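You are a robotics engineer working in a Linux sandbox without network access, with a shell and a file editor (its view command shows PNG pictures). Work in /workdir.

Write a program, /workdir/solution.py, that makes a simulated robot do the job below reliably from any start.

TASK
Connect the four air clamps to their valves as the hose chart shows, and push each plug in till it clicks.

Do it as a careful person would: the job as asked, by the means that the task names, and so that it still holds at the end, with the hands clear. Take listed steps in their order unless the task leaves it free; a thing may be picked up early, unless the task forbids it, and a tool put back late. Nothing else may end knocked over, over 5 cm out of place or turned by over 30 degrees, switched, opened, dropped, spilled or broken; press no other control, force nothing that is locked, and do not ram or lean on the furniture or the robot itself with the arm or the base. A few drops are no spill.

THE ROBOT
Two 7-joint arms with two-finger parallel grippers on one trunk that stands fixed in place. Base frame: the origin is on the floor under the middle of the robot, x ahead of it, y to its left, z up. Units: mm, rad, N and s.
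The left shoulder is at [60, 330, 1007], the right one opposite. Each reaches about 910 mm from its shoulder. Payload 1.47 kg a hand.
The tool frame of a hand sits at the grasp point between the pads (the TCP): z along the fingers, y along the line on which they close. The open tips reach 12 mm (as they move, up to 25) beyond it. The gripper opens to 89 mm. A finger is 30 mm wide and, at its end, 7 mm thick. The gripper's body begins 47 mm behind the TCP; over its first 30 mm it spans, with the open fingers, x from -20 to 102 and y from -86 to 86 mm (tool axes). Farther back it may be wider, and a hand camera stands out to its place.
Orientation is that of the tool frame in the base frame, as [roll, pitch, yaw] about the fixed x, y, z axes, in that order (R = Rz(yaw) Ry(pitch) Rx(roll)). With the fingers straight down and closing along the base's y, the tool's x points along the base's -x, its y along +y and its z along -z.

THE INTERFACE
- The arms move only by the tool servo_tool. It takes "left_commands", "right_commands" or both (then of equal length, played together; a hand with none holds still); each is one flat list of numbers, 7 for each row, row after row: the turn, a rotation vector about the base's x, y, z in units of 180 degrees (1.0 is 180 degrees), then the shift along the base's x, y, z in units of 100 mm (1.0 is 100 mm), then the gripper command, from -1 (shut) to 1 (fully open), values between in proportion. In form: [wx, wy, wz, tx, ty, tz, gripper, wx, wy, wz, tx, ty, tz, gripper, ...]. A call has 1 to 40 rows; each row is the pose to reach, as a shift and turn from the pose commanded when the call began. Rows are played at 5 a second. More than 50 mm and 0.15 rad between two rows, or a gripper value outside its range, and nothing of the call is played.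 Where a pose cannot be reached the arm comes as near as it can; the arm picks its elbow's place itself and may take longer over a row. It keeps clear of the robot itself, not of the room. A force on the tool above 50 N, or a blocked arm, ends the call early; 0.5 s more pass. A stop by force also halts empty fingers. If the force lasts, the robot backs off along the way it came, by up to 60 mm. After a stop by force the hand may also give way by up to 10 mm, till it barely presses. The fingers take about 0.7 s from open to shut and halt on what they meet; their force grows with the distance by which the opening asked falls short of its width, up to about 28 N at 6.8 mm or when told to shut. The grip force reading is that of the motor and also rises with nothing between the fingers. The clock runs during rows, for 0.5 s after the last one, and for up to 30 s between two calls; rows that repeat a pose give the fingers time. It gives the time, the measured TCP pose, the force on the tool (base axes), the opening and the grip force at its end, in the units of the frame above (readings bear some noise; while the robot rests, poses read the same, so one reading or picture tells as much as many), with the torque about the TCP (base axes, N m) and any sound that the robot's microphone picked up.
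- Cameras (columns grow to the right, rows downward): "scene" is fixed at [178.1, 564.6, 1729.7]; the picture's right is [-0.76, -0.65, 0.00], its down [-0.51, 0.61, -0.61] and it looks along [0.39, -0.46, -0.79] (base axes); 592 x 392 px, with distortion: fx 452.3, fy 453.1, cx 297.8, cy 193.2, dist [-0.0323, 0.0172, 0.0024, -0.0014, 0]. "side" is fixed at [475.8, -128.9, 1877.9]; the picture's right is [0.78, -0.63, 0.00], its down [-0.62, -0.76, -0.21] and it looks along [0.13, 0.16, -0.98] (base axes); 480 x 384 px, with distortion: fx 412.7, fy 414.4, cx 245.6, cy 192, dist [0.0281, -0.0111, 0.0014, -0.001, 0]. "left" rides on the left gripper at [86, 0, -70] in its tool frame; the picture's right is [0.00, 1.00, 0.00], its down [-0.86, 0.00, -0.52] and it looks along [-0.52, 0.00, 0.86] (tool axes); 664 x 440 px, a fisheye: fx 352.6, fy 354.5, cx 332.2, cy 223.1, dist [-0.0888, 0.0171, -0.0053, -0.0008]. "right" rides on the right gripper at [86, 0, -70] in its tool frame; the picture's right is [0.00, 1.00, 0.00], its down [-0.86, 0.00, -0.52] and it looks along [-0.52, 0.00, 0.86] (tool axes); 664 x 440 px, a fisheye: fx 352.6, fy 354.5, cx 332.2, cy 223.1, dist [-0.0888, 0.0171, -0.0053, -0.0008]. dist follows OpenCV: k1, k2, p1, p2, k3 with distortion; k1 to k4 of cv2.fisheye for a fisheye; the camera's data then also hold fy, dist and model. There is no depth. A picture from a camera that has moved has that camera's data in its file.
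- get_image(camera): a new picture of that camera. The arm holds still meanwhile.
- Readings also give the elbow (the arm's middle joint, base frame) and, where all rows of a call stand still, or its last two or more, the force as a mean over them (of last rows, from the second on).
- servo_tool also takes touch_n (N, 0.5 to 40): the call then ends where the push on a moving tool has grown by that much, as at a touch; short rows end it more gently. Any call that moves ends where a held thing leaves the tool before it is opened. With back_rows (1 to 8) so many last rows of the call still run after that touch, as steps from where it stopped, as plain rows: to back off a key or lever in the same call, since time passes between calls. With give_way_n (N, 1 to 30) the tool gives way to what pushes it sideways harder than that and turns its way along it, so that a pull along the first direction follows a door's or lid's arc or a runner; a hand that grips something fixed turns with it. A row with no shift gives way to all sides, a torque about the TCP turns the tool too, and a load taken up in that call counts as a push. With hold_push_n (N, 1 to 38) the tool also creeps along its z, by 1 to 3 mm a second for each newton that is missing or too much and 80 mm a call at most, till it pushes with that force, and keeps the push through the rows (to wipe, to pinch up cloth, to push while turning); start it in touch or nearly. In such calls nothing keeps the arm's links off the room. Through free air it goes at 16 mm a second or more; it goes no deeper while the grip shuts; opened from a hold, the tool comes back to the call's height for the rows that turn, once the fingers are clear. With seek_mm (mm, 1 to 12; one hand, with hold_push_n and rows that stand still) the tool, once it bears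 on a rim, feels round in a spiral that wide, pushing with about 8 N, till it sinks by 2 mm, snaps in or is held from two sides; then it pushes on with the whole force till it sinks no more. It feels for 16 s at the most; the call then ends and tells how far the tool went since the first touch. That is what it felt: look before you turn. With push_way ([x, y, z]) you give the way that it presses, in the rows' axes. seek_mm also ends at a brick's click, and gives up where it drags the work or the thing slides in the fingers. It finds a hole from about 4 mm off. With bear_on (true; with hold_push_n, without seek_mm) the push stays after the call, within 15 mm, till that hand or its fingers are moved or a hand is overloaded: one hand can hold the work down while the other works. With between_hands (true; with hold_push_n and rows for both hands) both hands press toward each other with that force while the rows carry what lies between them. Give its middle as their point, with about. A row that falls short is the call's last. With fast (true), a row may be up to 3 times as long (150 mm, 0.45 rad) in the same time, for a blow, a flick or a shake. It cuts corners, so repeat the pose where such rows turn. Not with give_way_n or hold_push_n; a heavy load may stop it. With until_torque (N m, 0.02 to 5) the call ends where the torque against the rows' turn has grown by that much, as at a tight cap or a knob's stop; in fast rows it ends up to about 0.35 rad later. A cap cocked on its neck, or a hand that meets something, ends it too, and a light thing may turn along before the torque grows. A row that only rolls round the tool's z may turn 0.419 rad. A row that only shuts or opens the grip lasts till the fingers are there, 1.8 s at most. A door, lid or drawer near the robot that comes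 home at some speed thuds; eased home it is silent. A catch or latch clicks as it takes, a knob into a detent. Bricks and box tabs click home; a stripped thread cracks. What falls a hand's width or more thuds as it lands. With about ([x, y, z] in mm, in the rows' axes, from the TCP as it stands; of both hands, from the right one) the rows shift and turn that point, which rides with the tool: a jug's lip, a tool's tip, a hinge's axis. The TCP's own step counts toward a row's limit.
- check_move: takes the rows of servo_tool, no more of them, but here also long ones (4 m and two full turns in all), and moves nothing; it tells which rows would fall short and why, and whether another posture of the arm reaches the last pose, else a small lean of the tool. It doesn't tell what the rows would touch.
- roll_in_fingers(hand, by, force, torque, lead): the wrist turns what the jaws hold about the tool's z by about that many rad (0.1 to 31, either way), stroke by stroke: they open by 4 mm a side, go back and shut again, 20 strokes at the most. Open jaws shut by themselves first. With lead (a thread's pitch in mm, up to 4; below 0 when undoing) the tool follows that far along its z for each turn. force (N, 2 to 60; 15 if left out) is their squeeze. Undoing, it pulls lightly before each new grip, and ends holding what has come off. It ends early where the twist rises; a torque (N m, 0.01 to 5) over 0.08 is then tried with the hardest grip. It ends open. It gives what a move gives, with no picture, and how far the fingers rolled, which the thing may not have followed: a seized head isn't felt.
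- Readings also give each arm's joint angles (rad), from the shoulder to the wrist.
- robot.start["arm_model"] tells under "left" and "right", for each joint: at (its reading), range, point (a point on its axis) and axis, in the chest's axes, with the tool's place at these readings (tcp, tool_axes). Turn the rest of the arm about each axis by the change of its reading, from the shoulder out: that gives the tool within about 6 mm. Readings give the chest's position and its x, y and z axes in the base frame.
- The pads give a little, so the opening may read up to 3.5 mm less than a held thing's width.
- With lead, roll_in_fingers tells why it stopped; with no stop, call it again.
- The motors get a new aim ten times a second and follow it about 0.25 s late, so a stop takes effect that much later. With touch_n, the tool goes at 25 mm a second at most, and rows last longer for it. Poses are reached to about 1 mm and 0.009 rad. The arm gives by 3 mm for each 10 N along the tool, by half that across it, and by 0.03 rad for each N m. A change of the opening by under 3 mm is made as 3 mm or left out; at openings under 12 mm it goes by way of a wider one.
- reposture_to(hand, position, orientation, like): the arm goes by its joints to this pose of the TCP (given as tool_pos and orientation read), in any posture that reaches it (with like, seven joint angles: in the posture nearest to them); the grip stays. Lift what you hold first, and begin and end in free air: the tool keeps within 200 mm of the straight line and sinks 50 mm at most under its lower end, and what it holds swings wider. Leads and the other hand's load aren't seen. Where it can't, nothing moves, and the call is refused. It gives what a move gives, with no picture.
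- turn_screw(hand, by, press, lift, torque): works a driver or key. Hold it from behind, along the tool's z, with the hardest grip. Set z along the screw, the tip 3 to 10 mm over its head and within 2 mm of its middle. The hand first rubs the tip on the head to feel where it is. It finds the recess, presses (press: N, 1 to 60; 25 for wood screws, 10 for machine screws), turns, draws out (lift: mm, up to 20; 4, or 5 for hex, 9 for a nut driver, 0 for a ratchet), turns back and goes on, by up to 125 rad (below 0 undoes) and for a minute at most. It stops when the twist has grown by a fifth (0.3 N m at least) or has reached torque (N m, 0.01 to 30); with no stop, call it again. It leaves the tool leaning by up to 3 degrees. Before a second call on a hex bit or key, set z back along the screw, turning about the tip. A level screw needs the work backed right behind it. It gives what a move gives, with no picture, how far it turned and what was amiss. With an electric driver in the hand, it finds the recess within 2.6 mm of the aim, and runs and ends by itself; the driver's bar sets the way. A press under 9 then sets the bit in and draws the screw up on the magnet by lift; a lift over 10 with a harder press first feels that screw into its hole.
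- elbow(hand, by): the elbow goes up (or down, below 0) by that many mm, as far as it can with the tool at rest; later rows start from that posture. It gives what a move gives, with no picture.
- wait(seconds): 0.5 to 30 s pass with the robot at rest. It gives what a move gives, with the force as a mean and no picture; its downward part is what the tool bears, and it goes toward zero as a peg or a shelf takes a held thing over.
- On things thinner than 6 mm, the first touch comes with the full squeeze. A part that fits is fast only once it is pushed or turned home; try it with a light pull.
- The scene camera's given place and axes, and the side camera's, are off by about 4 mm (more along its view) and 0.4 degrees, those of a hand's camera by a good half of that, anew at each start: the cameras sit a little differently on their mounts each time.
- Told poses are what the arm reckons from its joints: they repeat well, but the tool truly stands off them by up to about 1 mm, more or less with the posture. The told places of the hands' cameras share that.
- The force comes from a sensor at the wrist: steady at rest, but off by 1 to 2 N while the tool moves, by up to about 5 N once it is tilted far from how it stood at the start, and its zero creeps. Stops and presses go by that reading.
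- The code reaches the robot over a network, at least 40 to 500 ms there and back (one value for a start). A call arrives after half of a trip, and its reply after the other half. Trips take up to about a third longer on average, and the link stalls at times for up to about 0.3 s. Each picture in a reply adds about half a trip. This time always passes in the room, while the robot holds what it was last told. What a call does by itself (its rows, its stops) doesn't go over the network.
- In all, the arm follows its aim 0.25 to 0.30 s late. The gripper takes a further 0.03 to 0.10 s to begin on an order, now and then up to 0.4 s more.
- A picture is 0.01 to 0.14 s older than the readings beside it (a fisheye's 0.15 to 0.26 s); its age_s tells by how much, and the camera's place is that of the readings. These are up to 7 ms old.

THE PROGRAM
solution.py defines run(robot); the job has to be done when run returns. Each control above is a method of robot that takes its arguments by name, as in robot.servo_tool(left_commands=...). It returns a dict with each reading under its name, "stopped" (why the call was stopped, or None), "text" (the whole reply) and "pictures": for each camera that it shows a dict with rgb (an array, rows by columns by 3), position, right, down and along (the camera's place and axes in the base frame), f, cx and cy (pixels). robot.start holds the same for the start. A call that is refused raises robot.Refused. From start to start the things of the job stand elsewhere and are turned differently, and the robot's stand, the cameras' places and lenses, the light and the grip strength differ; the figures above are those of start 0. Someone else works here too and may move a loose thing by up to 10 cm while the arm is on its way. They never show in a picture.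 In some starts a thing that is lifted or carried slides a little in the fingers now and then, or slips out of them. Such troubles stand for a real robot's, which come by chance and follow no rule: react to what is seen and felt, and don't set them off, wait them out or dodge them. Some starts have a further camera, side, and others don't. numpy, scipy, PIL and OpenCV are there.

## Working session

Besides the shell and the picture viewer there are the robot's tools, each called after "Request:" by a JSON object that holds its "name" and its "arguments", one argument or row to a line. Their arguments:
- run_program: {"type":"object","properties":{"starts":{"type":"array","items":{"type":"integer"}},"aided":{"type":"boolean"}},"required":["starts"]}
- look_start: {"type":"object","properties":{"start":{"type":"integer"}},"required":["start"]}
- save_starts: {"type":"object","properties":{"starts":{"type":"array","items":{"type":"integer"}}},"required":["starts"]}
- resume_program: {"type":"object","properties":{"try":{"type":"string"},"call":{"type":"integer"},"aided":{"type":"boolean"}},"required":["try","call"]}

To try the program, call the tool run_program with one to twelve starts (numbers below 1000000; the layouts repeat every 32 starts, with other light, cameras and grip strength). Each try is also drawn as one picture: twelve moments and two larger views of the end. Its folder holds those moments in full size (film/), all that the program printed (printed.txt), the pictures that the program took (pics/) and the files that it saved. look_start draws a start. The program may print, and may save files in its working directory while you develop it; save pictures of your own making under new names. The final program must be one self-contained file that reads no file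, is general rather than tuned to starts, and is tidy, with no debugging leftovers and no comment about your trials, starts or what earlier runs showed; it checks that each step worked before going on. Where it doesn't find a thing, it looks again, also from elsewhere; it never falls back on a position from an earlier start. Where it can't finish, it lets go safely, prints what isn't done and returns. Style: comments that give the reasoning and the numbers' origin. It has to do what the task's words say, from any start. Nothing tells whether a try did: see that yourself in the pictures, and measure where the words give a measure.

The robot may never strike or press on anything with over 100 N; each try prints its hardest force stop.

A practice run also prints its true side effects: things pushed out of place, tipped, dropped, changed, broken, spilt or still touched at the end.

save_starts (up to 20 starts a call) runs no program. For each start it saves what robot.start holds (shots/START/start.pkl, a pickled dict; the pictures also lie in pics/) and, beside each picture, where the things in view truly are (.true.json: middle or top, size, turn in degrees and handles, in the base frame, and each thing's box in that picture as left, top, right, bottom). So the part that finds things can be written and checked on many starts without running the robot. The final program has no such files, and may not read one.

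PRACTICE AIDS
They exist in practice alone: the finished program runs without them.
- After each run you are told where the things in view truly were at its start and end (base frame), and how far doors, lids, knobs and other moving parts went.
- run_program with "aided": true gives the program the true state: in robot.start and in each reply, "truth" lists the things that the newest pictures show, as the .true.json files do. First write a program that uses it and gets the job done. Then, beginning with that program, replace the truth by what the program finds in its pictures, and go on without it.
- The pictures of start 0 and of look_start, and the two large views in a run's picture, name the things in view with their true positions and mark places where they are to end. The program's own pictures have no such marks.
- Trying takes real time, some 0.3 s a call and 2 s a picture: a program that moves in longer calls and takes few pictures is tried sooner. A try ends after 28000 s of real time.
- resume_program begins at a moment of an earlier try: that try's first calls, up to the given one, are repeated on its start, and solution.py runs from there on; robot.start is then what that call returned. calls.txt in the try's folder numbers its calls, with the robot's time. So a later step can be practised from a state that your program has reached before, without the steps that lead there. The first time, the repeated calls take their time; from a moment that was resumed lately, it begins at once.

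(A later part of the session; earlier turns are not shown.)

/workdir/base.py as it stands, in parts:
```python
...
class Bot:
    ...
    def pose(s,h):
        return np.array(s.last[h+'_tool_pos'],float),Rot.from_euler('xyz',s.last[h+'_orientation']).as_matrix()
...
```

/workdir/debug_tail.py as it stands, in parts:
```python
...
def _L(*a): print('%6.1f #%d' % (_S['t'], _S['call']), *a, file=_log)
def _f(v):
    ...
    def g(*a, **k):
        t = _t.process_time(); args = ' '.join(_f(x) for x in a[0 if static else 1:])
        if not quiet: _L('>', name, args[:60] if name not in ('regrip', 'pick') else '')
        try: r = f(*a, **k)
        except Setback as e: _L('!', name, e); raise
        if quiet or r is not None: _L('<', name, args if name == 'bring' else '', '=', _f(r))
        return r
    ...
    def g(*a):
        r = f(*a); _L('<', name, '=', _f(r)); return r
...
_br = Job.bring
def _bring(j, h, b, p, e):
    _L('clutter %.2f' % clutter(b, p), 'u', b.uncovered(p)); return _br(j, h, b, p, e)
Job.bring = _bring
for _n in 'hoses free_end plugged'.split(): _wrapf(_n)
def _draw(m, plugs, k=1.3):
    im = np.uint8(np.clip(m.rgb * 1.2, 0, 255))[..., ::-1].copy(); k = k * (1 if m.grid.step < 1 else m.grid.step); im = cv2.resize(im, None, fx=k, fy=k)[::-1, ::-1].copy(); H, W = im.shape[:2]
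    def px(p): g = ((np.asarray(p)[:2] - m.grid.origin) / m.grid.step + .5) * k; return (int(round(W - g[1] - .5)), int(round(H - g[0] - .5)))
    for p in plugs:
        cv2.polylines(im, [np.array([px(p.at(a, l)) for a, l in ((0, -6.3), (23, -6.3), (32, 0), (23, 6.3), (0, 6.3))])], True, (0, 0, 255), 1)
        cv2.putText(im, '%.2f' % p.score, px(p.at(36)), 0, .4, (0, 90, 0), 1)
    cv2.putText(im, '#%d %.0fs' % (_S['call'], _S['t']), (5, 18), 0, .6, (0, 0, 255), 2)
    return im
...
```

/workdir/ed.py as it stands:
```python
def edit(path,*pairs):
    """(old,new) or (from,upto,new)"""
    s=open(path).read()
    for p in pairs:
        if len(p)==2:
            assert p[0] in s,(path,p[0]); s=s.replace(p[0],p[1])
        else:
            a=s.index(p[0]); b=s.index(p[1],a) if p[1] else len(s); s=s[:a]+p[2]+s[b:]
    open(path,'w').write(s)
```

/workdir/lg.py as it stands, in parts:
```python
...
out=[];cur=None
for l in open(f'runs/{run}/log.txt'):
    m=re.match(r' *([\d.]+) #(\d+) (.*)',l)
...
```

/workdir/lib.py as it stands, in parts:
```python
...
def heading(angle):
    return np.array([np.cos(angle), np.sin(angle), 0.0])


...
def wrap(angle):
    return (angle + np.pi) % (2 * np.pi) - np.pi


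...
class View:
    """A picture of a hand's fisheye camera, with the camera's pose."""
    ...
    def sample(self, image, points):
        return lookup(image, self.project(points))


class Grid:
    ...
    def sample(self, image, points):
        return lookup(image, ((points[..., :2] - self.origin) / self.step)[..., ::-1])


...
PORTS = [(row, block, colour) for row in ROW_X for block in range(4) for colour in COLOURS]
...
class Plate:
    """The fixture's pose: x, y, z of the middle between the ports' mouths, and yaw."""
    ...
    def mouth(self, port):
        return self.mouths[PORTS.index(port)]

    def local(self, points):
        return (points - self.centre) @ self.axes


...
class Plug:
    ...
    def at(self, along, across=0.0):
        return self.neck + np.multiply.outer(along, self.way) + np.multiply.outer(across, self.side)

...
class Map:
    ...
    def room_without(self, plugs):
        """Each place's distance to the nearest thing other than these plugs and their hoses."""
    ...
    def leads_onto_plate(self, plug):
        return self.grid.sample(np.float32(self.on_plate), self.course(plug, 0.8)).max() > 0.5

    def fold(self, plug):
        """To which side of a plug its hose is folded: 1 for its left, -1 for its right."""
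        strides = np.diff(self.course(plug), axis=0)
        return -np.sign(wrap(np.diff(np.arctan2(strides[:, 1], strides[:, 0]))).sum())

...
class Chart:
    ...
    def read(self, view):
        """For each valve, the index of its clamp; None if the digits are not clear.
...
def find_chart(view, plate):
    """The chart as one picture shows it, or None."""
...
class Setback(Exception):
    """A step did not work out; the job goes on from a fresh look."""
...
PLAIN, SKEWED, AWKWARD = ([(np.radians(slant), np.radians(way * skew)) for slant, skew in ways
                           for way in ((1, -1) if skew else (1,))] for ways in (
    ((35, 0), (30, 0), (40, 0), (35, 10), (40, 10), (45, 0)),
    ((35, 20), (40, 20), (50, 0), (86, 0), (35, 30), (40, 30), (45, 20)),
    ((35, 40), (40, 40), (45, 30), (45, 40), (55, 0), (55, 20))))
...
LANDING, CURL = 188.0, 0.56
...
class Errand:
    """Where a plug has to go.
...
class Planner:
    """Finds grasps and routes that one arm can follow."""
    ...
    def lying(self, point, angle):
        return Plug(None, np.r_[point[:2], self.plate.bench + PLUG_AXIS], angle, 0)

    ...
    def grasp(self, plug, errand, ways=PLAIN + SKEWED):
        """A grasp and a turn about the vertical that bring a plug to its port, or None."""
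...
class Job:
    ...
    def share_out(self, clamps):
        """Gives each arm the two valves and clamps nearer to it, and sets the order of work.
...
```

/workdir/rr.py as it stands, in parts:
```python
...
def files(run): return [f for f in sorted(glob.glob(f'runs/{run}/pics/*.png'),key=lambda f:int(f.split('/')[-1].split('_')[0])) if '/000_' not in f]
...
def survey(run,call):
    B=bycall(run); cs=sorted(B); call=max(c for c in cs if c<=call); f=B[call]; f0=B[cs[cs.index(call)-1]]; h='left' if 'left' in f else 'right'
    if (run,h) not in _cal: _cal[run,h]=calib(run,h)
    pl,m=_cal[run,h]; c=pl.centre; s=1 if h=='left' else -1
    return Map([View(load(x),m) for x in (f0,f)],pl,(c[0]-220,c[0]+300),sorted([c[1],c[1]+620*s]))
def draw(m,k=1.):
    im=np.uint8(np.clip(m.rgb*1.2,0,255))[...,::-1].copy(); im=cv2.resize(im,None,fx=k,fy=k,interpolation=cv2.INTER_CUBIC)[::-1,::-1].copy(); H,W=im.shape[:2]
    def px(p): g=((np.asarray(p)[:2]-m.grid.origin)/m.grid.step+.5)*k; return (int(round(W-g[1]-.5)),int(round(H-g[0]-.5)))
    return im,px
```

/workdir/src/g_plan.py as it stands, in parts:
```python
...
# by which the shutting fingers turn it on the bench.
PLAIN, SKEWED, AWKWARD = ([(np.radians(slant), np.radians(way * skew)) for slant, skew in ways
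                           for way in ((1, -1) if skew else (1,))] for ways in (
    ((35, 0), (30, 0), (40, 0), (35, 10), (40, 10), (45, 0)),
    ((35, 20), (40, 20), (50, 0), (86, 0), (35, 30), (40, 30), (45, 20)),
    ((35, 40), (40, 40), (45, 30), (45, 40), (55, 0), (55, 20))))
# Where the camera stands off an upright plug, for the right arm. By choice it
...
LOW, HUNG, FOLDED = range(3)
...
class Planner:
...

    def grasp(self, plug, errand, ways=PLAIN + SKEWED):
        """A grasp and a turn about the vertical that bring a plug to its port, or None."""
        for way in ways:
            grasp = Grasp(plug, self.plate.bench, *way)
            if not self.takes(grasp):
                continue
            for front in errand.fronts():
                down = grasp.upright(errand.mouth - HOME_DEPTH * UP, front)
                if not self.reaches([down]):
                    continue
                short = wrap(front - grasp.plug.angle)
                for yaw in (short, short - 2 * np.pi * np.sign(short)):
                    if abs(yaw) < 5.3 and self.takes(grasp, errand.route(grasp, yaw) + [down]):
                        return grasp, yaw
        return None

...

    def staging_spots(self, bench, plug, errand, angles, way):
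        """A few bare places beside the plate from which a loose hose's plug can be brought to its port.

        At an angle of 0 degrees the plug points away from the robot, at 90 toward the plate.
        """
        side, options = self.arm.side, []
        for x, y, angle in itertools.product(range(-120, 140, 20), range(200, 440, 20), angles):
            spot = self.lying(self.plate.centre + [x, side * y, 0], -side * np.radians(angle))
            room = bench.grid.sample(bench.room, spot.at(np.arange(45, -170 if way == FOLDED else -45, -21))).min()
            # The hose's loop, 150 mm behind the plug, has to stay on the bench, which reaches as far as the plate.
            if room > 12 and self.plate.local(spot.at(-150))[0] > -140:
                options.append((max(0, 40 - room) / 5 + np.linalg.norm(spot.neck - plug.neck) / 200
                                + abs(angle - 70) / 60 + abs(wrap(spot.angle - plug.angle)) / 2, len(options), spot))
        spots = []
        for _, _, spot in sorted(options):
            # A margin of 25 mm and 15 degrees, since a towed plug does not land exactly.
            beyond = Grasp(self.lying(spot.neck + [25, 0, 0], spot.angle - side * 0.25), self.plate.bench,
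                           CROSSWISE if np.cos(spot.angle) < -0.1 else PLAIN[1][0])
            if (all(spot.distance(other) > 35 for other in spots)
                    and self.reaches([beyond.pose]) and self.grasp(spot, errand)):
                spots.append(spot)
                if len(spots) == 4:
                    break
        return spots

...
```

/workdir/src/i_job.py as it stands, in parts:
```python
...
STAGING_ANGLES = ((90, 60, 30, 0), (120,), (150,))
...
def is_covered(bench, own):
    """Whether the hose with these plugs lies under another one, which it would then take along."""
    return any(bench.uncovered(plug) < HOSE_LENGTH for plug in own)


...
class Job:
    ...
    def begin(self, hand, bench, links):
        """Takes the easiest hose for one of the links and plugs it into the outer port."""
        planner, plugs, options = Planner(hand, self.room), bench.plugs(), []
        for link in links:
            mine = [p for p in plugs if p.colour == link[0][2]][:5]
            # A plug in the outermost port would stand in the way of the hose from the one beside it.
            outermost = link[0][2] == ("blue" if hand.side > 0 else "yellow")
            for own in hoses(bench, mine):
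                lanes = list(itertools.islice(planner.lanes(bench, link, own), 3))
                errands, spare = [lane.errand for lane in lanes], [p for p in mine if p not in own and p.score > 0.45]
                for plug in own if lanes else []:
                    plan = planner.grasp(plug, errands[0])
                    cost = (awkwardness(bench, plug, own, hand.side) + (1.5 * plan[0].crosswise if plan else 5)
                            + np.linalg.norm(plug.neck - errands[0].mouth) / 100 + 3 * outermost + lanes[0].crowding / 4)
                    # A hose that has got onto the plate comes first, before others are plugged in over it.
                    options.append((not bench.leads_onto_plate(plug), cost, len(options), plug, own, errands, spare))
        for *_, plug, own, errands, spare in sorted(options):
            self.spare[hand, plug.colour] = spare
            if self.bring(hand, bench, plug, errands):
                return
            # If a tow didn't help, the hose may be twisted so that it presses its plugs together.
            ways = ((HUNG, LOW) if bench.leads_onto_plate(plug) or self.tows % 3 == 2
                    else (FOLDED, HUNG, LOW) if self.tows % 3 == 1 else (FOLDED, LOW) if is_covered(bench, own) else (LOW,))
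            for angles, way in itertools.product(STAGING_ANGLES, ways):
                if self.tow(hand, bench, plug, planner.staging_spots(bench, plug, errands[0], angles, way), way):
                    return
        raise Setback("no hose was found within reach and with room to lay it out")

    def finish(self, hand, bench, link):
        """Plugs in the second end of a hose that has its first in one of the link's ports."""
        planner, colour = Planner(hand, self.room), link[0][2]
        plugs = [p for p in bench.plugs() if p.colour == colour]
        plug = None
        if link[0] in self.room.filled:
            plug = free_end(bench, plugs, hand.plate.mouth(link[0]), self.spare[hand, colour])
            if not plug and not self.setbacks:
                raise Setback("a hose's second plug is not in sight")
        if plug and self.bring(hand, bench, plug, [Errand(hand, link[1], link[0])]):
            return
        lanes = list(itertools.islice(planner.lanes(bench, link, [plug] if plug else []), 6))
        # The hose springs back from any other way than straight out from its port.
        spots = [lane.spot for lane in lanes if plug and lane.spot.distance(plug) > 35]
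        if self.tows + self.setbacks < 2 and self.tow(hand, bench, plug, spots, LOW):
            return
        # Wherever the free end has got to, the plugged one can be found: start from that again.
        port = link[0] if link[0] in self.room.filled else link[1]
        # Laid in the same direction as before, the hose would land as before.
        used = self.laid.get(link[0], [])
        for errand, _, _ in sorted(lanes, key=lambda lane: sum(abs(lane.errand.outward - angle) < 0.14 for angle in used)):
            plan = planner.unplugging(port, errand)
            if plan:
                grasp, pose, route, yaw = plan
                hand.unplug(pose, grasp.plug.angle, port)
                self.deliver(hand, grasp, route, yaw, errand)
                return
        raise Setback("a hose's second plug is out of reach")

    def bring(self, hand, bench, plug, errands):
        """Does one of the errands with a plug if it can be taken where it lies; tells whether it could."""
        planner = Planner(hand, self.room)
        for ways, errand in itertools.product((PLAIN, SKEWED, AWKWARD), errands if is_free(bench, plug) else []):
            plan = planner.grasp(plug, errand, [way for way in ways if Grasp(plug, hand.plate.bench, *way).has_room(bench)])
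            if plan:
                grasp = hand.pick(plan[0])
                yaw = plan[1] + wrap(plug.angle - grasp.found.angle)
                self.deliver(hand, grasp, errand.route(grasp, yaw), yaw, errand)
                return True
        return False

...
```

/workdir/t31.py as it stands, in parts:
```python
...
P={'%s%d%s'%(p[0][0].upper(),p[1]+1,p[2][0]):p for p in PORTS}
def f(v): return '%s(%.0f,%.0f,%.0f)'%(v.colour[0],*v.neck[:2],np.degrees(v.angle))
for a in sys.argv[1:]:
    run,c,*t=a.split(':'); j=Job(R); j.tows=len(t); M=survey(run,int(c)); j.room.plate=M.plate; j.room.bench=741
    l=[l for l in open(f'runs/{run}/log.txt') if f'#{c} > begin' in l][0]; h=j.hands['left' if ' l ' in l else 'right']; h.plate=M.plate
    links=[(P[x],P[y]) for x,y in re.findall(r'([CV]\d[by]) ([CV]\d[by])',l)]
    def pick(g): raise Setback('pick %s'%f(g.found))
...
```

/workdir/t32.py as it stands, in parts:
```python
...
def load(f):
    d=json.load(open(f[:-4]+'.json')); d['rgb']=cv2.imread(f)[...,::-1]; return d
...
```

View /workdir/v/a.png

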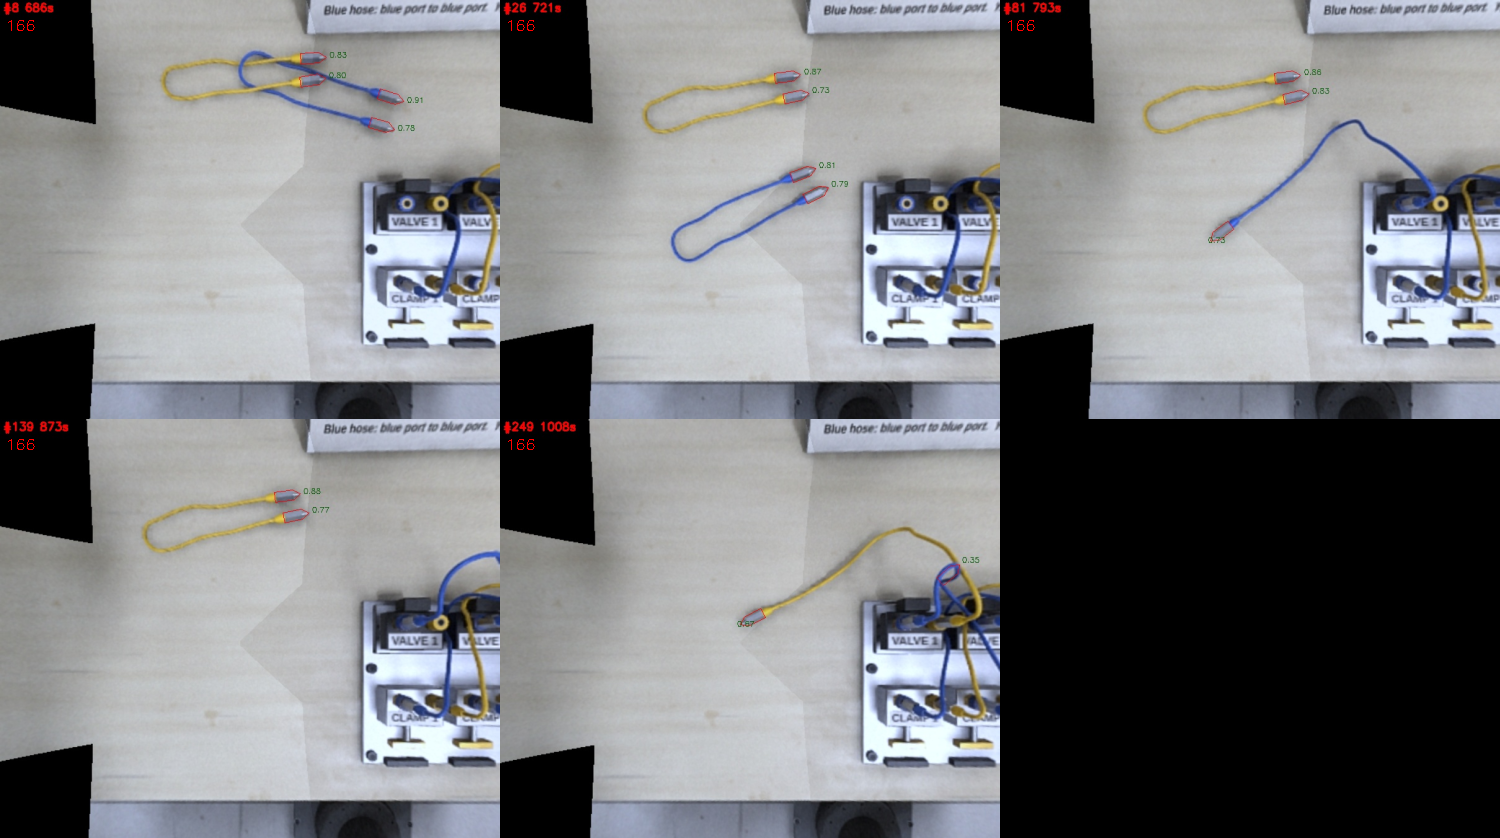

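```bash
cd /workdir && cat > t45.py <<'E'
import glob,re,sys,numpy as np,collections
S=collections.defaultdict(list)
for f in sorted(glob.glob('runs/03[0246]_*/log.txt')+glob.glob('runs/04[0134]*/log.txt')):
    L=open(f).read().split('\n'); cur=None; kind=None; cov=None
    for i,l in enumerate(L):
        if '> begin' in l or '> finish' in l:
            kind='B' if 'begin' in l else 'F'; cur=None; unp=False
        if '> unplug' in l: unp=True
        m=re.search(r'errand (\S+) front \d+ slant (\d+) skew (\S+)',l)
        if m and not unp:
            cur=dict(miss=0,bad=0,fail=0); sk=abs(int(m[3])); sl=int(m[2])
            S[kind,'cross' if sl==86 else 'skew%d'%sk].append(cur)
        if cur is None: continue
        if '< seat  = None' in l: cur['miss']+=1
        if 'press_home' in l and 'False' in l: cur['bad']+=1
        if '! bring' in l: cur['fail']+=1
for k in sorted(S):
    v=S[k]; print(k,len(v),'miss %.2f'%np.mean([c['miss']>0 for c in v]),'nothome',sum(c['bad']>0 for c in v),'fail',sum(c['fail'] for c in v))
E
python3 t45.py; for r in $(ls runs | grep "^03[0246]\|^041"); do n=${r##*start}; python3 lg.py $r 2>/dev/null | grep -E " B .*TOW" | sed "s/^/$r L$((n%32)) /" | cut -c1-120; done
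```

```text
('B', 'skew0') 311 miss 0.03 nothome 2 fail 7
('B', 'skew10') 55 miss 0.00 nothome 1 fail 0
('B', 'skew20') 41 miss 0.07 nothome 0 fail 1
('B', 'skew30') 59 miss 0.14 nothome 4 fail 4
('B', 'skew40') 6 miss 0.17 nothome 0 fail 0
('F', 'cross') 134 miss 0.05 nothome 2 fail 3
('F', 'skew0') 190 miss 0.05 nothome 1 fail 3
('F', 'skew10') 77 miss 0.01 nothome 1 fail 1
('F', 'skew20') 58 miss 0.03 nothome 0 fail 0
('F', 'skew30') 4 miss 0.00 nothome 0 fail 0
('F', 'skew40') 3 miss 0.00 nothome 0 fail 0
030_start79 L15  667 #453 B r y(625,-325,-160|0.77) C4y@-88- TOW
030_start79 L15  698 #469 B r y(872,-201,99|0.83) C4y@-83- TOW
030_start79 L15 1011 #679 B r c0.47 y(563,-302,102|0.63) V4y@-93- TOW
030_start81 L17 1040 #688 B r y(669,-358,-144|0.79) V4y@-93- TOW
030_start81 L17 1342 #876 B l y(870,252,-100|0.86) V1y@93- TOW [left the#882] !left arm fell short of a pose (stopped
030_start81 L17 1372 #892 B l c0.80 y(835,237,-67|0.87) V1y@93- TOW
030_start85 L21  804 #586 B r c0.72 y(635,-440,72|0.67) V4y@-98- TOW
030_start86 L22 1116 #794 B l y(871,254,-103|0.90) V1y@93- TOW
032_start102 L6 1008 #569 B l u131 b(852,180,-107|0.95) V1b@98- TOW
032_start102 L6 1193 #665 B l u170 y(675,292,107|0.83) V1y@93- TOW !shut 10.1 mm 
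032_start102 L6 1227 #680 B l y(680,292,108|0.76) V1y@118- TOW
032_start107 L11 1523 #1091 B r c0.93 y(603,-393,109|0.59) V4y@-98- TOW
032_start107 L11 1548 #1107 B r c0.61 y(543,-480,95|0.62) V4y@-98- TOW
032_start107 L11 1571 #1123 B r c0.53 y(650,-483,43|0.72) V4y@-98- TOW
032_start107 L11 1594 #1139 B r c0.88 y(584,-446,63|0.54) V4y@-98- TOW
032_start107 L11 1618 #1155 B r c0.98 y(568,-380,63|0.73) V4y@-98- TOW
032_start107 L11 1642 #1171 B r c0.96 y(629,-419,64|0.73) V4y@-98- TOW
032_start107 L11 1666 #1187 B r c0.97 y(589,-378,63|0.65) V4y@-98- TOW
032_start107 L11 1690 #1203 B r c0.84 y(648,-398,64|0.67) V4y@-98- TOW
032_start107 L11 1715 #1219 B r c0.98 y(589,-378,62|0.69) V4y@-98- TOW
032_start107 L11 1739 #1235 B r c0.72 y(659,-424,32|0.64) V4y@-98- TOW
032_start107 L11 1762 #1251 B r c0.94 y(706,-463,63|0.68) V4y@-113- TOW
032_start107 L11 1787 #1267 B r c0.96 y(669,-419,63|0.76) V4y@-98- TOW
032_start112 L16  864 #610 B r b(850,-250,117|0.93) V4b@-93- TOW
032_start112 L16 1017 #710 B l b(820,102,-119|0.88) V1b@93- TOW
032_start112 L16 1175 #822 B l y(872,206,-110|0.80) V1y@93- TOW
032_start88 L24 1456 #958 B l y(861,327,-107|0.80) V1y@93- TOW
032_start89 L25  623 #439 B r b(833,-328,87|0.94) V4b@-118- TOW
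032_start91 L27  813 #482 B r b(726,-284,126|0.66) V4b@-113- TOW
032_start93 L29  698 #483 B l y(798,312,-84|0.66) V1y@118- TOW
032_start94 L30  891 #616 B r b(866,-259,106|0.88) V4b@-98- TOW
032_start94 L30 1177 #813 B l c0.92 b(595,175,-121|0.53) V1b@93- TOW
032_start95 L31  901 #548 B l c1.00 y(764,323,-52|0.77) V1y@93- TOW
034_start100 L4 1199 #848 B l c0.54 y(644,177,-60|0.50) V1y@93- TOW
034_start103 L7 1412 #862 B r c1.00 y(569,-389,119|0.65) V4y@-98- TOW
034_start104 L8  840 #609 B l c0.47 y(822,328,-67|0.77) V1y@93- TOW
034_start104 L8 1002 #728 B r c0.31 y(767,-219,114|0.77) V4y@-113- TOW
034_start105 L9  715 #478 B r y(860,-194,108|0.78) V4y@-93- TOW
034_start120 L24  974 #750 B l y(859,329,-106|0.87) V1y@93- TOW
034_start97 L1 1047 #670 B r b(845,-328,108|0.84) V4b@-98- TOW
034_start97 L1 1077 #686 B r c0.60 b(750,-301,47|0.56) V4b@-103- TOW
034_start98 L2  778 #554 B r b(853,-283,108|0.89) V4b@-93- TOW
034_start99 L3  908 #656 B l b(780,246,-105|0.68) V1b@103- TOW
036_start1001 L9  854 #554 B r b(857,-312,85|0.90) V4b@-93- TOW
036_start1001 L9 1038 #671 B r y(859,-191,108|0.83) V4y@-93- TOW
036_start1007 L15  889 #625 B r y(873,-202,99|0.80) C4y@-103- TOW
036_start1007 L15 1061 #741 B r b(846,-285,95|0.69) V4b@-93- TOW
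036_start1007 L15 1337 #951 B r c0.52 y(631,-349,-117|0.66) V4y@-93- TOW
036_start1014 L22 1651 #1019 B l y(872,254,-103|0.83) V1y@93- TOW
036_start1014 L22 1682 #1037 B l c0.49 y(805,218,-38|0.61) V1y@93- TOW
036_start134 L6 1240 #907 B l u132 b(852,178,-106|0.89) V1b@98- TOW
036_start134 L6 1443 #1041 B l u135 y(717,256,97|0.78) V1y@93- TOW
036_start143 L15  884 #615 B r y(874,-203,100|0.76) V4y@-93- TOW
036_start144 L16 1035 #714 B r b(849,-249,118|0.78) V4b@-93- TOW
036_start144 L16 1222 #837 B l b(819,103,-119|0.93) V1b@93- TOW
036_start144 L16 1250 #854 B l y(870,207,-110|0.87) V1y@118- TOW
036_start152 L24  930 #702 B l y(861,327,-106|0.80) V1y@93- TOW
036_start155 L27  541 #377 B r b(801,-139,102|0.78) C4b@-88- TOW
036_start155 L27 1082 #732 B r c0.92 b(810,-254,99|0.81) V4b@-98- TOW
036_start166 L6  687 #509 B l u132 b(852,179,-107|0.93) V1b@98- TOW
036_start166 L6  849 #623 B l u193 y(694,290,110|0.64) V1y@93- TOW
036_start171 L11 1269 #825 B r c0.92 b(644,-396,38|0.51) V4b@-98- TOW
041_start192 L0 1342 #942 B r c0.46 b(745,-220,35|0.62) V4b@-93- TOW
041_start192 L0 1368 #959 B r c0.45 b(740,-298,50|0.46) V4b@-93- TOW
041_start194 L2 1174 #706 B r b(856,-283,109|0.94) V4b@-98- TOW
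041_start194 L2 1212 #723 B r c0.85 b(753,-331,67|0.66) V4b@-108- TOW
041_start198 L6 1103 #661 B l u131 b(851,178,-106|0.84) V1b@93- TOW
041_start198 L6 1323 #784 B l u191 y(668,272,114|0.67) V1y@93- TOW
041_start199 L7  440 #262 B l y(814,128,-90|0.88) C1y@103- TOW
041_start199 L7 1580 #912 B r c0.97 y(569,-392,117|0.79) V4y@-98- TOW
041_start199 L7 1837 #1062 B l y(673,155,133|0.64) V1y@103- TOW [pop#1069] CHK(11,0.3)
041_start207 L15  833 #467 B r y(873,-200,100|0.74) C4y@-78- TOW
041_start207 L15  866 #484 B r c0.43 y(737,-285,27|0.64) C4y@-83- TOW
041_start207 L15 1405 #796 B r c0.54 y(571,-385,-125|0.67) V4y@-93- TOW
041_start208 L16 1102 #722 B r b(849,-249,118|0.84) V4b@-93- TOW
041_start208 L16 1357 #888 B l b(819,101,-120|0.74) V1b@93- TOW
041_start208 L16 1619 #1068 B l y(871,205,-110|0.75) V1y@93- TOW
041_start209 L17 1603 #1172 B l y(870,253,-100|0.90) V1y@93- TOW
041_start219 L27  600 #439 B r b(801,-139,102|0.74) C4b@-78- TOW
041_start222 L30 1127 #710 B r b(865,-261,105|0.89) V4b@-118- TOW
041_start222 L30 1363 #857 B r c0.97 y(753,-307,61|0.65) V4y@-98- TOW
041_start222 L30 1833 #1152 B l c1.00 b(596,175,-119|0.52) V1b@93- TOW
```

```bash
cd /workdir && for r in $(ls runs | grep "^03[0246]\|^041"); do n=${r##*start}; python3 lg.py $r 2>/dev/null | grep -A2 -E " B [lr] (c[0-9.]+ )?u[0-9]+ [^T]*$" | grep -v "^--" | grep -v "ose was found" | awk -v r="$r L$((n%32))" '/ B . (c[0-9.]+ )?u/{if(o)print o; o=r" "$4" "$5; next} {o=o" | "$3" "($0~/TOW/?"TOW":"")($0~/UNPLUG/?"UNP":"")($0~/!/?"!":"")} END{if(o)print o}'; done | cut -c1-100 | column -c 200; cat > t46.py <<'E'
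import pickle
from rr import *
class R: start=pickle.load(open('shots/1/start.pkl','rb'))
j=Job(R); j.room.bench=741
mild=[w for w in PLAIN+SKEWED if abs(w[1])<.5]
for y in (-120,-70,-20,30,80):
    pl=Plate([668.5,y,794,0]); j.room.plate=pl; j.links=[]
    for h in j.hands.values(): h.plate=pl
    j.share_out([1,3,0,2])
    for h,o,i in j.links[::2]:
        P=Planner(h,j.room); mouth=pl.mouth(o); sec=Errand(h,i,o); s=''
        for angle in h.side*np.radians(np.arange(45,116,5)):
            spot=P.lying(mouth+LANDING*heading(angle),angle+CURL*h.side)
            s+='#' if P.grasp(spot,sec,mild) else '+' if P.grasp(spot,sec) else '.'
        print(y,h.name,o,s)
E
python3 t46.py
```

```text
-120 left ('clamp', 0, 'blue') ###############
-120 right ('clamp', 3, 'blue') ..+############
-120 right ('valve', 3, 'blue') ###############
-120 left ('valve', 0, 'blue') .......########
-70 left ('clamp', 0, 'blue') ###############
-70 right ('clamp', 3, 'blue') ..+############
-70 right ('valve', 3, 'blue') #+++++#########
-70 left ('valve', 0, 'blue') ++.....########
-20 left ('clamp', 0, 'blue') ###############
-20 right ('clamp', 3, 'blue') ..+############
-20 right ('valve', 3, 'blue') ++++++#########
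-20 left ('valve', 0, 'blue') ++++++#########
30 right ('clamp', 3, 'blue') ..+############
30 left ('clamp', 0, 'blue') ###############
30 left ('valve', 0, 'blue') #+++++#########
30 right ('valve', 3, 'blue') +++++++########
80 right ('clamp', 3, 'blue') ..+############
80 left ('clamp', 0, 'blue') ###############
80 left ('valve', 0, 'blue') ###############
80 right ('valve', 3, 'blue') .......########bash: column: command not found
```

```bash
cd /workdir && for r in $(ls runs | grep "^03[0246]\|^041"); do n=${r##*start}; python3 lg.py $r 2>/dev/null | grep -A2 -E " B [lr] (c[0-9.]+ )?u[0-9]+ [^T]*$" | grep -v "^--" | grep -v "ose was found" | awk -v r="$r L$((n%32))" '/ B . (c[0-9.]+ )?u/{if(o)print o; o=r" "$4" "$5; next} {o=o" | "$3" "($0~/TOW/?"TOW":"")($0~/UNPLUG/?"UNP":"")($0~/!/?"!":"")} END{if(o)print o}'; done | cut -c1-70 | paste - - | head -40; for r in $(ls runs | grep "^03[0246]\|^041"); do python3 lg.py $r; done > /tmp/all.txt; grep -c " F [lr]" /tmp/all.txt; grep " F [lr]" /tmp/all.txt | grep -c "TOW";  grep " F [lr]" /tmp/all.txt | grep -c "UNPLUG"
```

```text
030_start79 L15 r u193 | F TOW! | F UNP	030_start79 L15 l u185 | F TOW | F 
030_start84 L20 l u189 | F TOW | F 	030_start87 L23 r u151 | F  | B 
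030_start87 L23 r u126 | F  | B 	032_start102 L6 l u150 | F 
032_start102 L6 l u170	032_start102 L6 l u178 | F ! | F !
032_start102 L6 r u103 | F TOW | F TOW	032_start102 L6 r u190
032_start102 L6 r u195 | F  | B 	032_start88 L24 r u126 | F TOW | F 
032_start90 L26 r u169 | F  | B 	032_start93 L29 r u156 | F  | B 
032_start94 L30 r u142 | F  | B 	034_start101 L5 l u140 | F TOW! | F UNP
034_start103 L7 r u158 | F  | B TOW	034_start120 L24 r u136 | F  | B !
034_start139 L11 r u154 | F  | B 	034_start96 L0 l u195 | F  | B 
034_start96 L0 r u184 | F TOW | F TOW	036_start1001 L9 l u146 | F  | B 
036_start1007 L15 r u192 | F TOW | F TOW	036_start134 L6 r u131 | F ! | F UNP
036_start134 L6 l u151 | F 	036_start134 L6 l u135
036_start143 L15 r u193 | F TOW | F TOW	036_start143 L15 l u185 | F  | B 
036_start152 L24 r u132 | F  | B 	036_start166 L6 r u131 | F  | B 
036_start166 L6 l u149 | F 	036_start166 L6 l u193
036_start171 L11 r u155 | F TOW | F TOW!	036_start171 L11 r u146 | F  | B 
041_start192 L0 l u194 | F  | B 	041_start192 L0 r u185 | F ! | F UNP
041_start197 L5 l u140 | F ! | F !	041_start198 L6 r u131 | F ! | F 
041_start198 L6 l u152 | F 	041_start198 L6 l u191
041_start203 L11 r u156 | F TOW | F TOW	041_start207 L15 r u193 | F TOW | F TOW
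041_start209 L17 r u174 | B  | F 	041_start216 L24 r u133 | F ! | F TOW
041_start222 L30 r u143 | F TOW | F 	
629
84
53
```

```bash
cd /workdir && cat > e.py <<'E'
from ed import edit
edit('src/g_plan.py',("""PLAIN, SKEWED, AWKWARD = ([(np.radians(slant), np.radians(way * skew)) for slant, skew in ways
                           for way in ((1, -1) if skew else (1,))] for ways in (
""","""PLAIN, SKEWED, STRAINED, AWKWARD = ([(np.radians(slant), np.radians(way * skew)) for slant, skew in ways
                                     for way in ((1, -1) if skew else (1,))] for ways in (
"""),("""    ((35, 20), (40, 20), (50, 0), (86, 0), (35, 30), (40, 30), (45, 20)),
""","""    ((35, 20), (40, 20), (50, 0), (86, 0)),
    ((35, 30), (40, 30), (45, 20)),
"""),("ways=PLAIN + SKEWED):","ways=PLAIN + SKEWED + STRAINED):"),
("    def staging_spots(","        spots = []\n","""    def staging_spots(self, bench, plug, own, errand, angles, way):
        \"\"\"A few bare places beside the plate from which a loose hose's plug can be brought to its port.

        At an angle of 0 degrees the plug points away from the robot, at 90 toward the plate.
        \"\"\"
        side, options = self.arm.side, []
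        # A folded hose leaves its old place whole, and needs a strip as long and as wide as its fold.
        rooms, length, width = (bench.room_without(own), 175, 16) if way == FOLDED else (bench.room, 45, 0)
        for x, y, angle in itertools.product(range(-120, 140, 20), range(200, 440, 20), angles):
            spot = self.lying(self.plate.centre + [x, side * y, 0], -side * np.radians(angle))
            room = bench.grid.sample(rooms, spot.at(np.arange(45, -length, -21))).min() - width
            # The hose's loop, 180 mm behind the plug, has to stay on the bench, which reaches as far as the plate.
            if room > 12 and self.plate.local(spot.at(-180))[0] > -140:
                options.append((max(0, 40 - room) / 5 + np.linalg.norm(spot.neck - plug.neck) / 200
                                + abs(angle - 70) / 60 + abs(wrap(spot.angle - plug.angle)) / 2, len(options), spot))
"""))
edit('src/i_job.py',("            if self.bring(hand, bench, plug, errands):\n","        raise Setback(\"no hose was found","""            if self.start(hand, bench, plug, own, errands):
                return
"""),("    def finish(","""    def start(self, hand, bench, plug, own, errands):
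        \"\"\"Brings a loose hose's plug to its port, or else tows it to a better place; tells whether it could.\"\"\"
        planner = Planner(hand, self.room)

        def stage(angles, way):
            return self.tow(hand, bench, plug, planner.staging_spots(bench, plug, own, errands[0], angles, way), way)

        # Drawn by its plug, a covered hose hooks the other one; taken at a great skew, a plug sits badly in the fingers.
        if not is_covered(bench, own) and self.bring(hand, bench, plug, errands, (PLAIN, SKEWED)):
            return True
        if self.tows == 0 and stage(STAGING_ANGLES[0], FOLDED) or self.bring(hand, bench, plug, errands):
            return True
        # A way that has not helped twice gives place to the next.
        ways = np.roll([FOLDED, HUNG, LOW] if bench.leads_onto_plate(plug) else [FOLDED, LOW, HUNG], -(self.tows // 2))
        return any(stage(angles, way) for angles, way in itertools.product(STAGING_ANGLES, ways))

    def finish("""),("def bring(self, hand, bench, plug, errands):","def bring(self, hand, bench, plug, errands, grasps=(PLAIN, SKEWED, STRAINED, AWKWARD)):"),
("itertools.product((PLAIN, SKEWED, AWKWARD), errands","itertools.product(grasps, errands"))
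edit('debug_tail.py',("def _bring(j, h, b, p, e):","def _bring(j, h, b, p, e, *a):"),("_br(j, h, b, p, e)","_br(j, h, b, p, e, *a)"),
("def _draw(m","""_tw = Job.tow
def _tow(j, h, b, p, s, w):
    _L('towing', 'LHF'[w], _f(p), len(s)); return _tw(j, h, b, p, s, w)
Job.tow = _tow
def _draw(m"""))
E
PYTHONPATH=. python3 e.py; ./build.sh debug_tail.py; cat lg.py | head -40; cat > t47.py <<'E'
# what begin() does at logged surveys, with the true filled ports
import sys,pickle,time
from rr import *
from multiprocessing import Pool
class R: start=pickle.load(open('shots/1/start.pkl','rb'))
P={'%s%d%s'%(p[0][0].upper(),p[1]+1,p[2][0]):p for p in PORTS}
def f(v): return '%s(%.0f,%.0f,%.0f)'%((v.colour or 's')[0],*v.neck[:2],np.degrees(v.angle))
def job(a):
    run,c,*t=a.split(':'); j=Job(R); j.tows=int(t[0]) if t else 0; M=survey(run,int(c)); j.room.plate=M.plate; j.room.bench=741
    for l in open(f'runs/{run}/log.txt'):
        if ' errand ' in l: last=P[l.split()[3]]
        if 'press_home' in l and 'True' in l: j.room.filled.add(last)
        if f'#{c} > begin' in l: break
    h=j.hands['left' if ' l ' in l else 'right']; h.plate=M.plate
    j.room.chart=find_chart(View(load([x for x in files(run) if 'right' in x][4])),M.plate)
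    links=[(P[x],P[y]) for x,y in re.findall(r'([CV]\d[by]) ([CV]\d[by])',l)]
    im,px=draw(M,.8); W=[]
    def pick(g):
        cv2.circle(im,px(g.pose[0]),8,(0,160,0),2); raise Setback('pick %s s%.0f'%(f(g.found),np.degrees(g.skew)))
    def tow(take,poses,by):
        cv2.circle(im,px(take[0]),8,(0,0,255),2); cv2.polylines(im,[np.array([px(p[0]) for p in poses])],False,(0,0,255),1); cv2.circle(im,px(poses[-1][0]),3,(0,0,255),-1)
        raise Setback('tow %s'%'LHF'[W[-1]])
    tw=j.tow; j.tow=lambda *a:(W.append(a[-1]),tw(*a))[1]
    h.pick=pick; h.tow=tow; t0=time.time()
    try: j.begin(h,M,links)
    except Setback as e: s='%s %s %.1fs'%(a[4:],e,time.time()-t0)
    cv2.putText(im,s,(3,14),0,.5,(0,0,255),1); return s,im
with Pool(2) as p: out=p.map(job,sys.argv[1:])
for s,_ in out: print(s)
ims=[cv2.resize(i,(400,335)) for _,i in out]; ims+=[ims[0]*0]*(-len(ims)%5)
cv2.imwrite('v/a.png',np.vstack([np.hstack(ims[k:k+5]) for k in range(0,len(ims),5)]))
E
python3 t47.py 041_start198:47 041_start216:51 041_start203:325 041_start207:284 041_start207:467 041_start207:796 041_start222:529 041_start222:710 041_start222:1152 041_start192:538 041_start192:771 041_start192:942 041_start197:740 041_start209:620 041_start209:1172 041_start208:722 041_start208:888 041_start219:439 036_start1001:49 032_start107:1123
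```

```text
import sys,re
# compact log: one line per step
run=sys.argv[1]; t0=float(sys.argv[2]) if len(sys.argv)>2 else 0; t1=float(sys.argv[3]) if len(sys.argv)>3 else 1e9
out=[];cur=None
for l in open(f'runs/{run}/log.txt'):
    m=re.match(r' *([\d.]+) #(\d+) (.*)',l)
    if not m: out.append(l.rstrip()); continue
    t,c,r=float(m[1]),m[2],m[3].strip()
    if not t0<=t<=t1: continue
    if r.startswith('> begin') or r.startswith('> finish'):
        out.append('%4.0f #%s %s %s'%(t,c,r[2:3].upper(),r.split()[2])); continue
    if not out: out.append('')
    if r.startswith('< bring'):
        p=r.split(); s=' %s %s%s'%(p[4],p[5][2:].rstrip(')') if p[-1]=='False' else '','' if p[-1]=='True' else '-')
        if not out[-1].endswith(s): out[-1]+=s
    elif r.startswith('< free_end') and r.endswith('None'): out[-1]+=' fe=None'
    elif r.startswith('< sight'):
        a,b=r.split()[-1].split('/'); b=float(b)
        if a=='?' or (b<-10 and abs(float(a))>2.5) or (b>-10 and not 4.5<b<7) : out[-1]+=' %s/%.0f'%(a,b)
    elif r.startswith('< inspect') and ')t' in r: out[-1]+=' '+r[r.index(')t')+1:]
    elif r.startswith('< press_home') and 'False' in r: out[-1]+=' NOTHOME'
    elif r.startswith('< seat') and 'None' in r: out[-1]+=' x'
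    elif r.startswith('clutter'): p=r.split(); out[-1]+=(' c'+p[1])*(float(p[1])>.3)+(' u'+p[3])*(float(p[3])<200)
    elif r.startswith('errand'): out[-1]+=' >'+r.split()[1]+'/'+r.split()[5]+('s'+r.split()[7] if r.split()[7:] not in ([],['0'],['-0']) else '')+('f'+r.split()[3] if r.split()[3] not in ('175','185') else '')
    elif r.startswith('truez'): out[-1]+=' z'+r[7:-1].replace('.0','') if not re.search('80[5-7]',r) else ''
    elif r.startswith('> turn_round'): out[-1]+=' TURN'
    elif r.startswith('< plugged'): v=[float(x) for x in r[r.index('[')+1:-1].split()]; out[-1]+=' CHK(%d,%.1f)'%(sum(x>0 for x in v),min(v,key=abs))
    elif r.startswith('> regrip'): out[-1]+=' rg'
    elif r.startswith('> tow'): out[-1]+=' TOW'
    elif r.startswith('> unplug'): out[-1]+=' UNPLUG'
    elif r.startswith('PRINT tr'): out[-1]+=' !'+r[24:62].replace('fingers shut to','shut').replace(', which is not','')
    elif r.startswith(('servo','repos','wait')):
        for w in ('pop','thud','crack','force','blocked','left the'):
            if w in r and 'as was asked' not in r: out[-1]+=' [%s#%s]'%(w,c)
last=None
for o in out:
    if o[10:]!=last: print(o)
    last=o[10:]
start198:47 tow F 1.5s
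start216:51 tow F 1.4s
start203:325 tow F 1.4s
start207:284 tow F 1.4s
start207:467 tow F 0.8s
start207:796 tow F 0.7s
start222:529 tow F 0.8s
start222:710 tow F 0.8s
start222:1152 tow F 0.5s
start192:538 tow F 0.8s
start192:771 tow F 0.7s
start192:942 tow F 0.4s
start197:740 tow F 0.8s
start209:620 tow F 0.8s
start209:1172 tow F 0.5s
start208:722 tow F 0.5s
start208:888 tow F 0.7s
start219:439 tow F 0.8s
start1001:49 tow F 1.6s
start107:1123 tow F 0.5s
```

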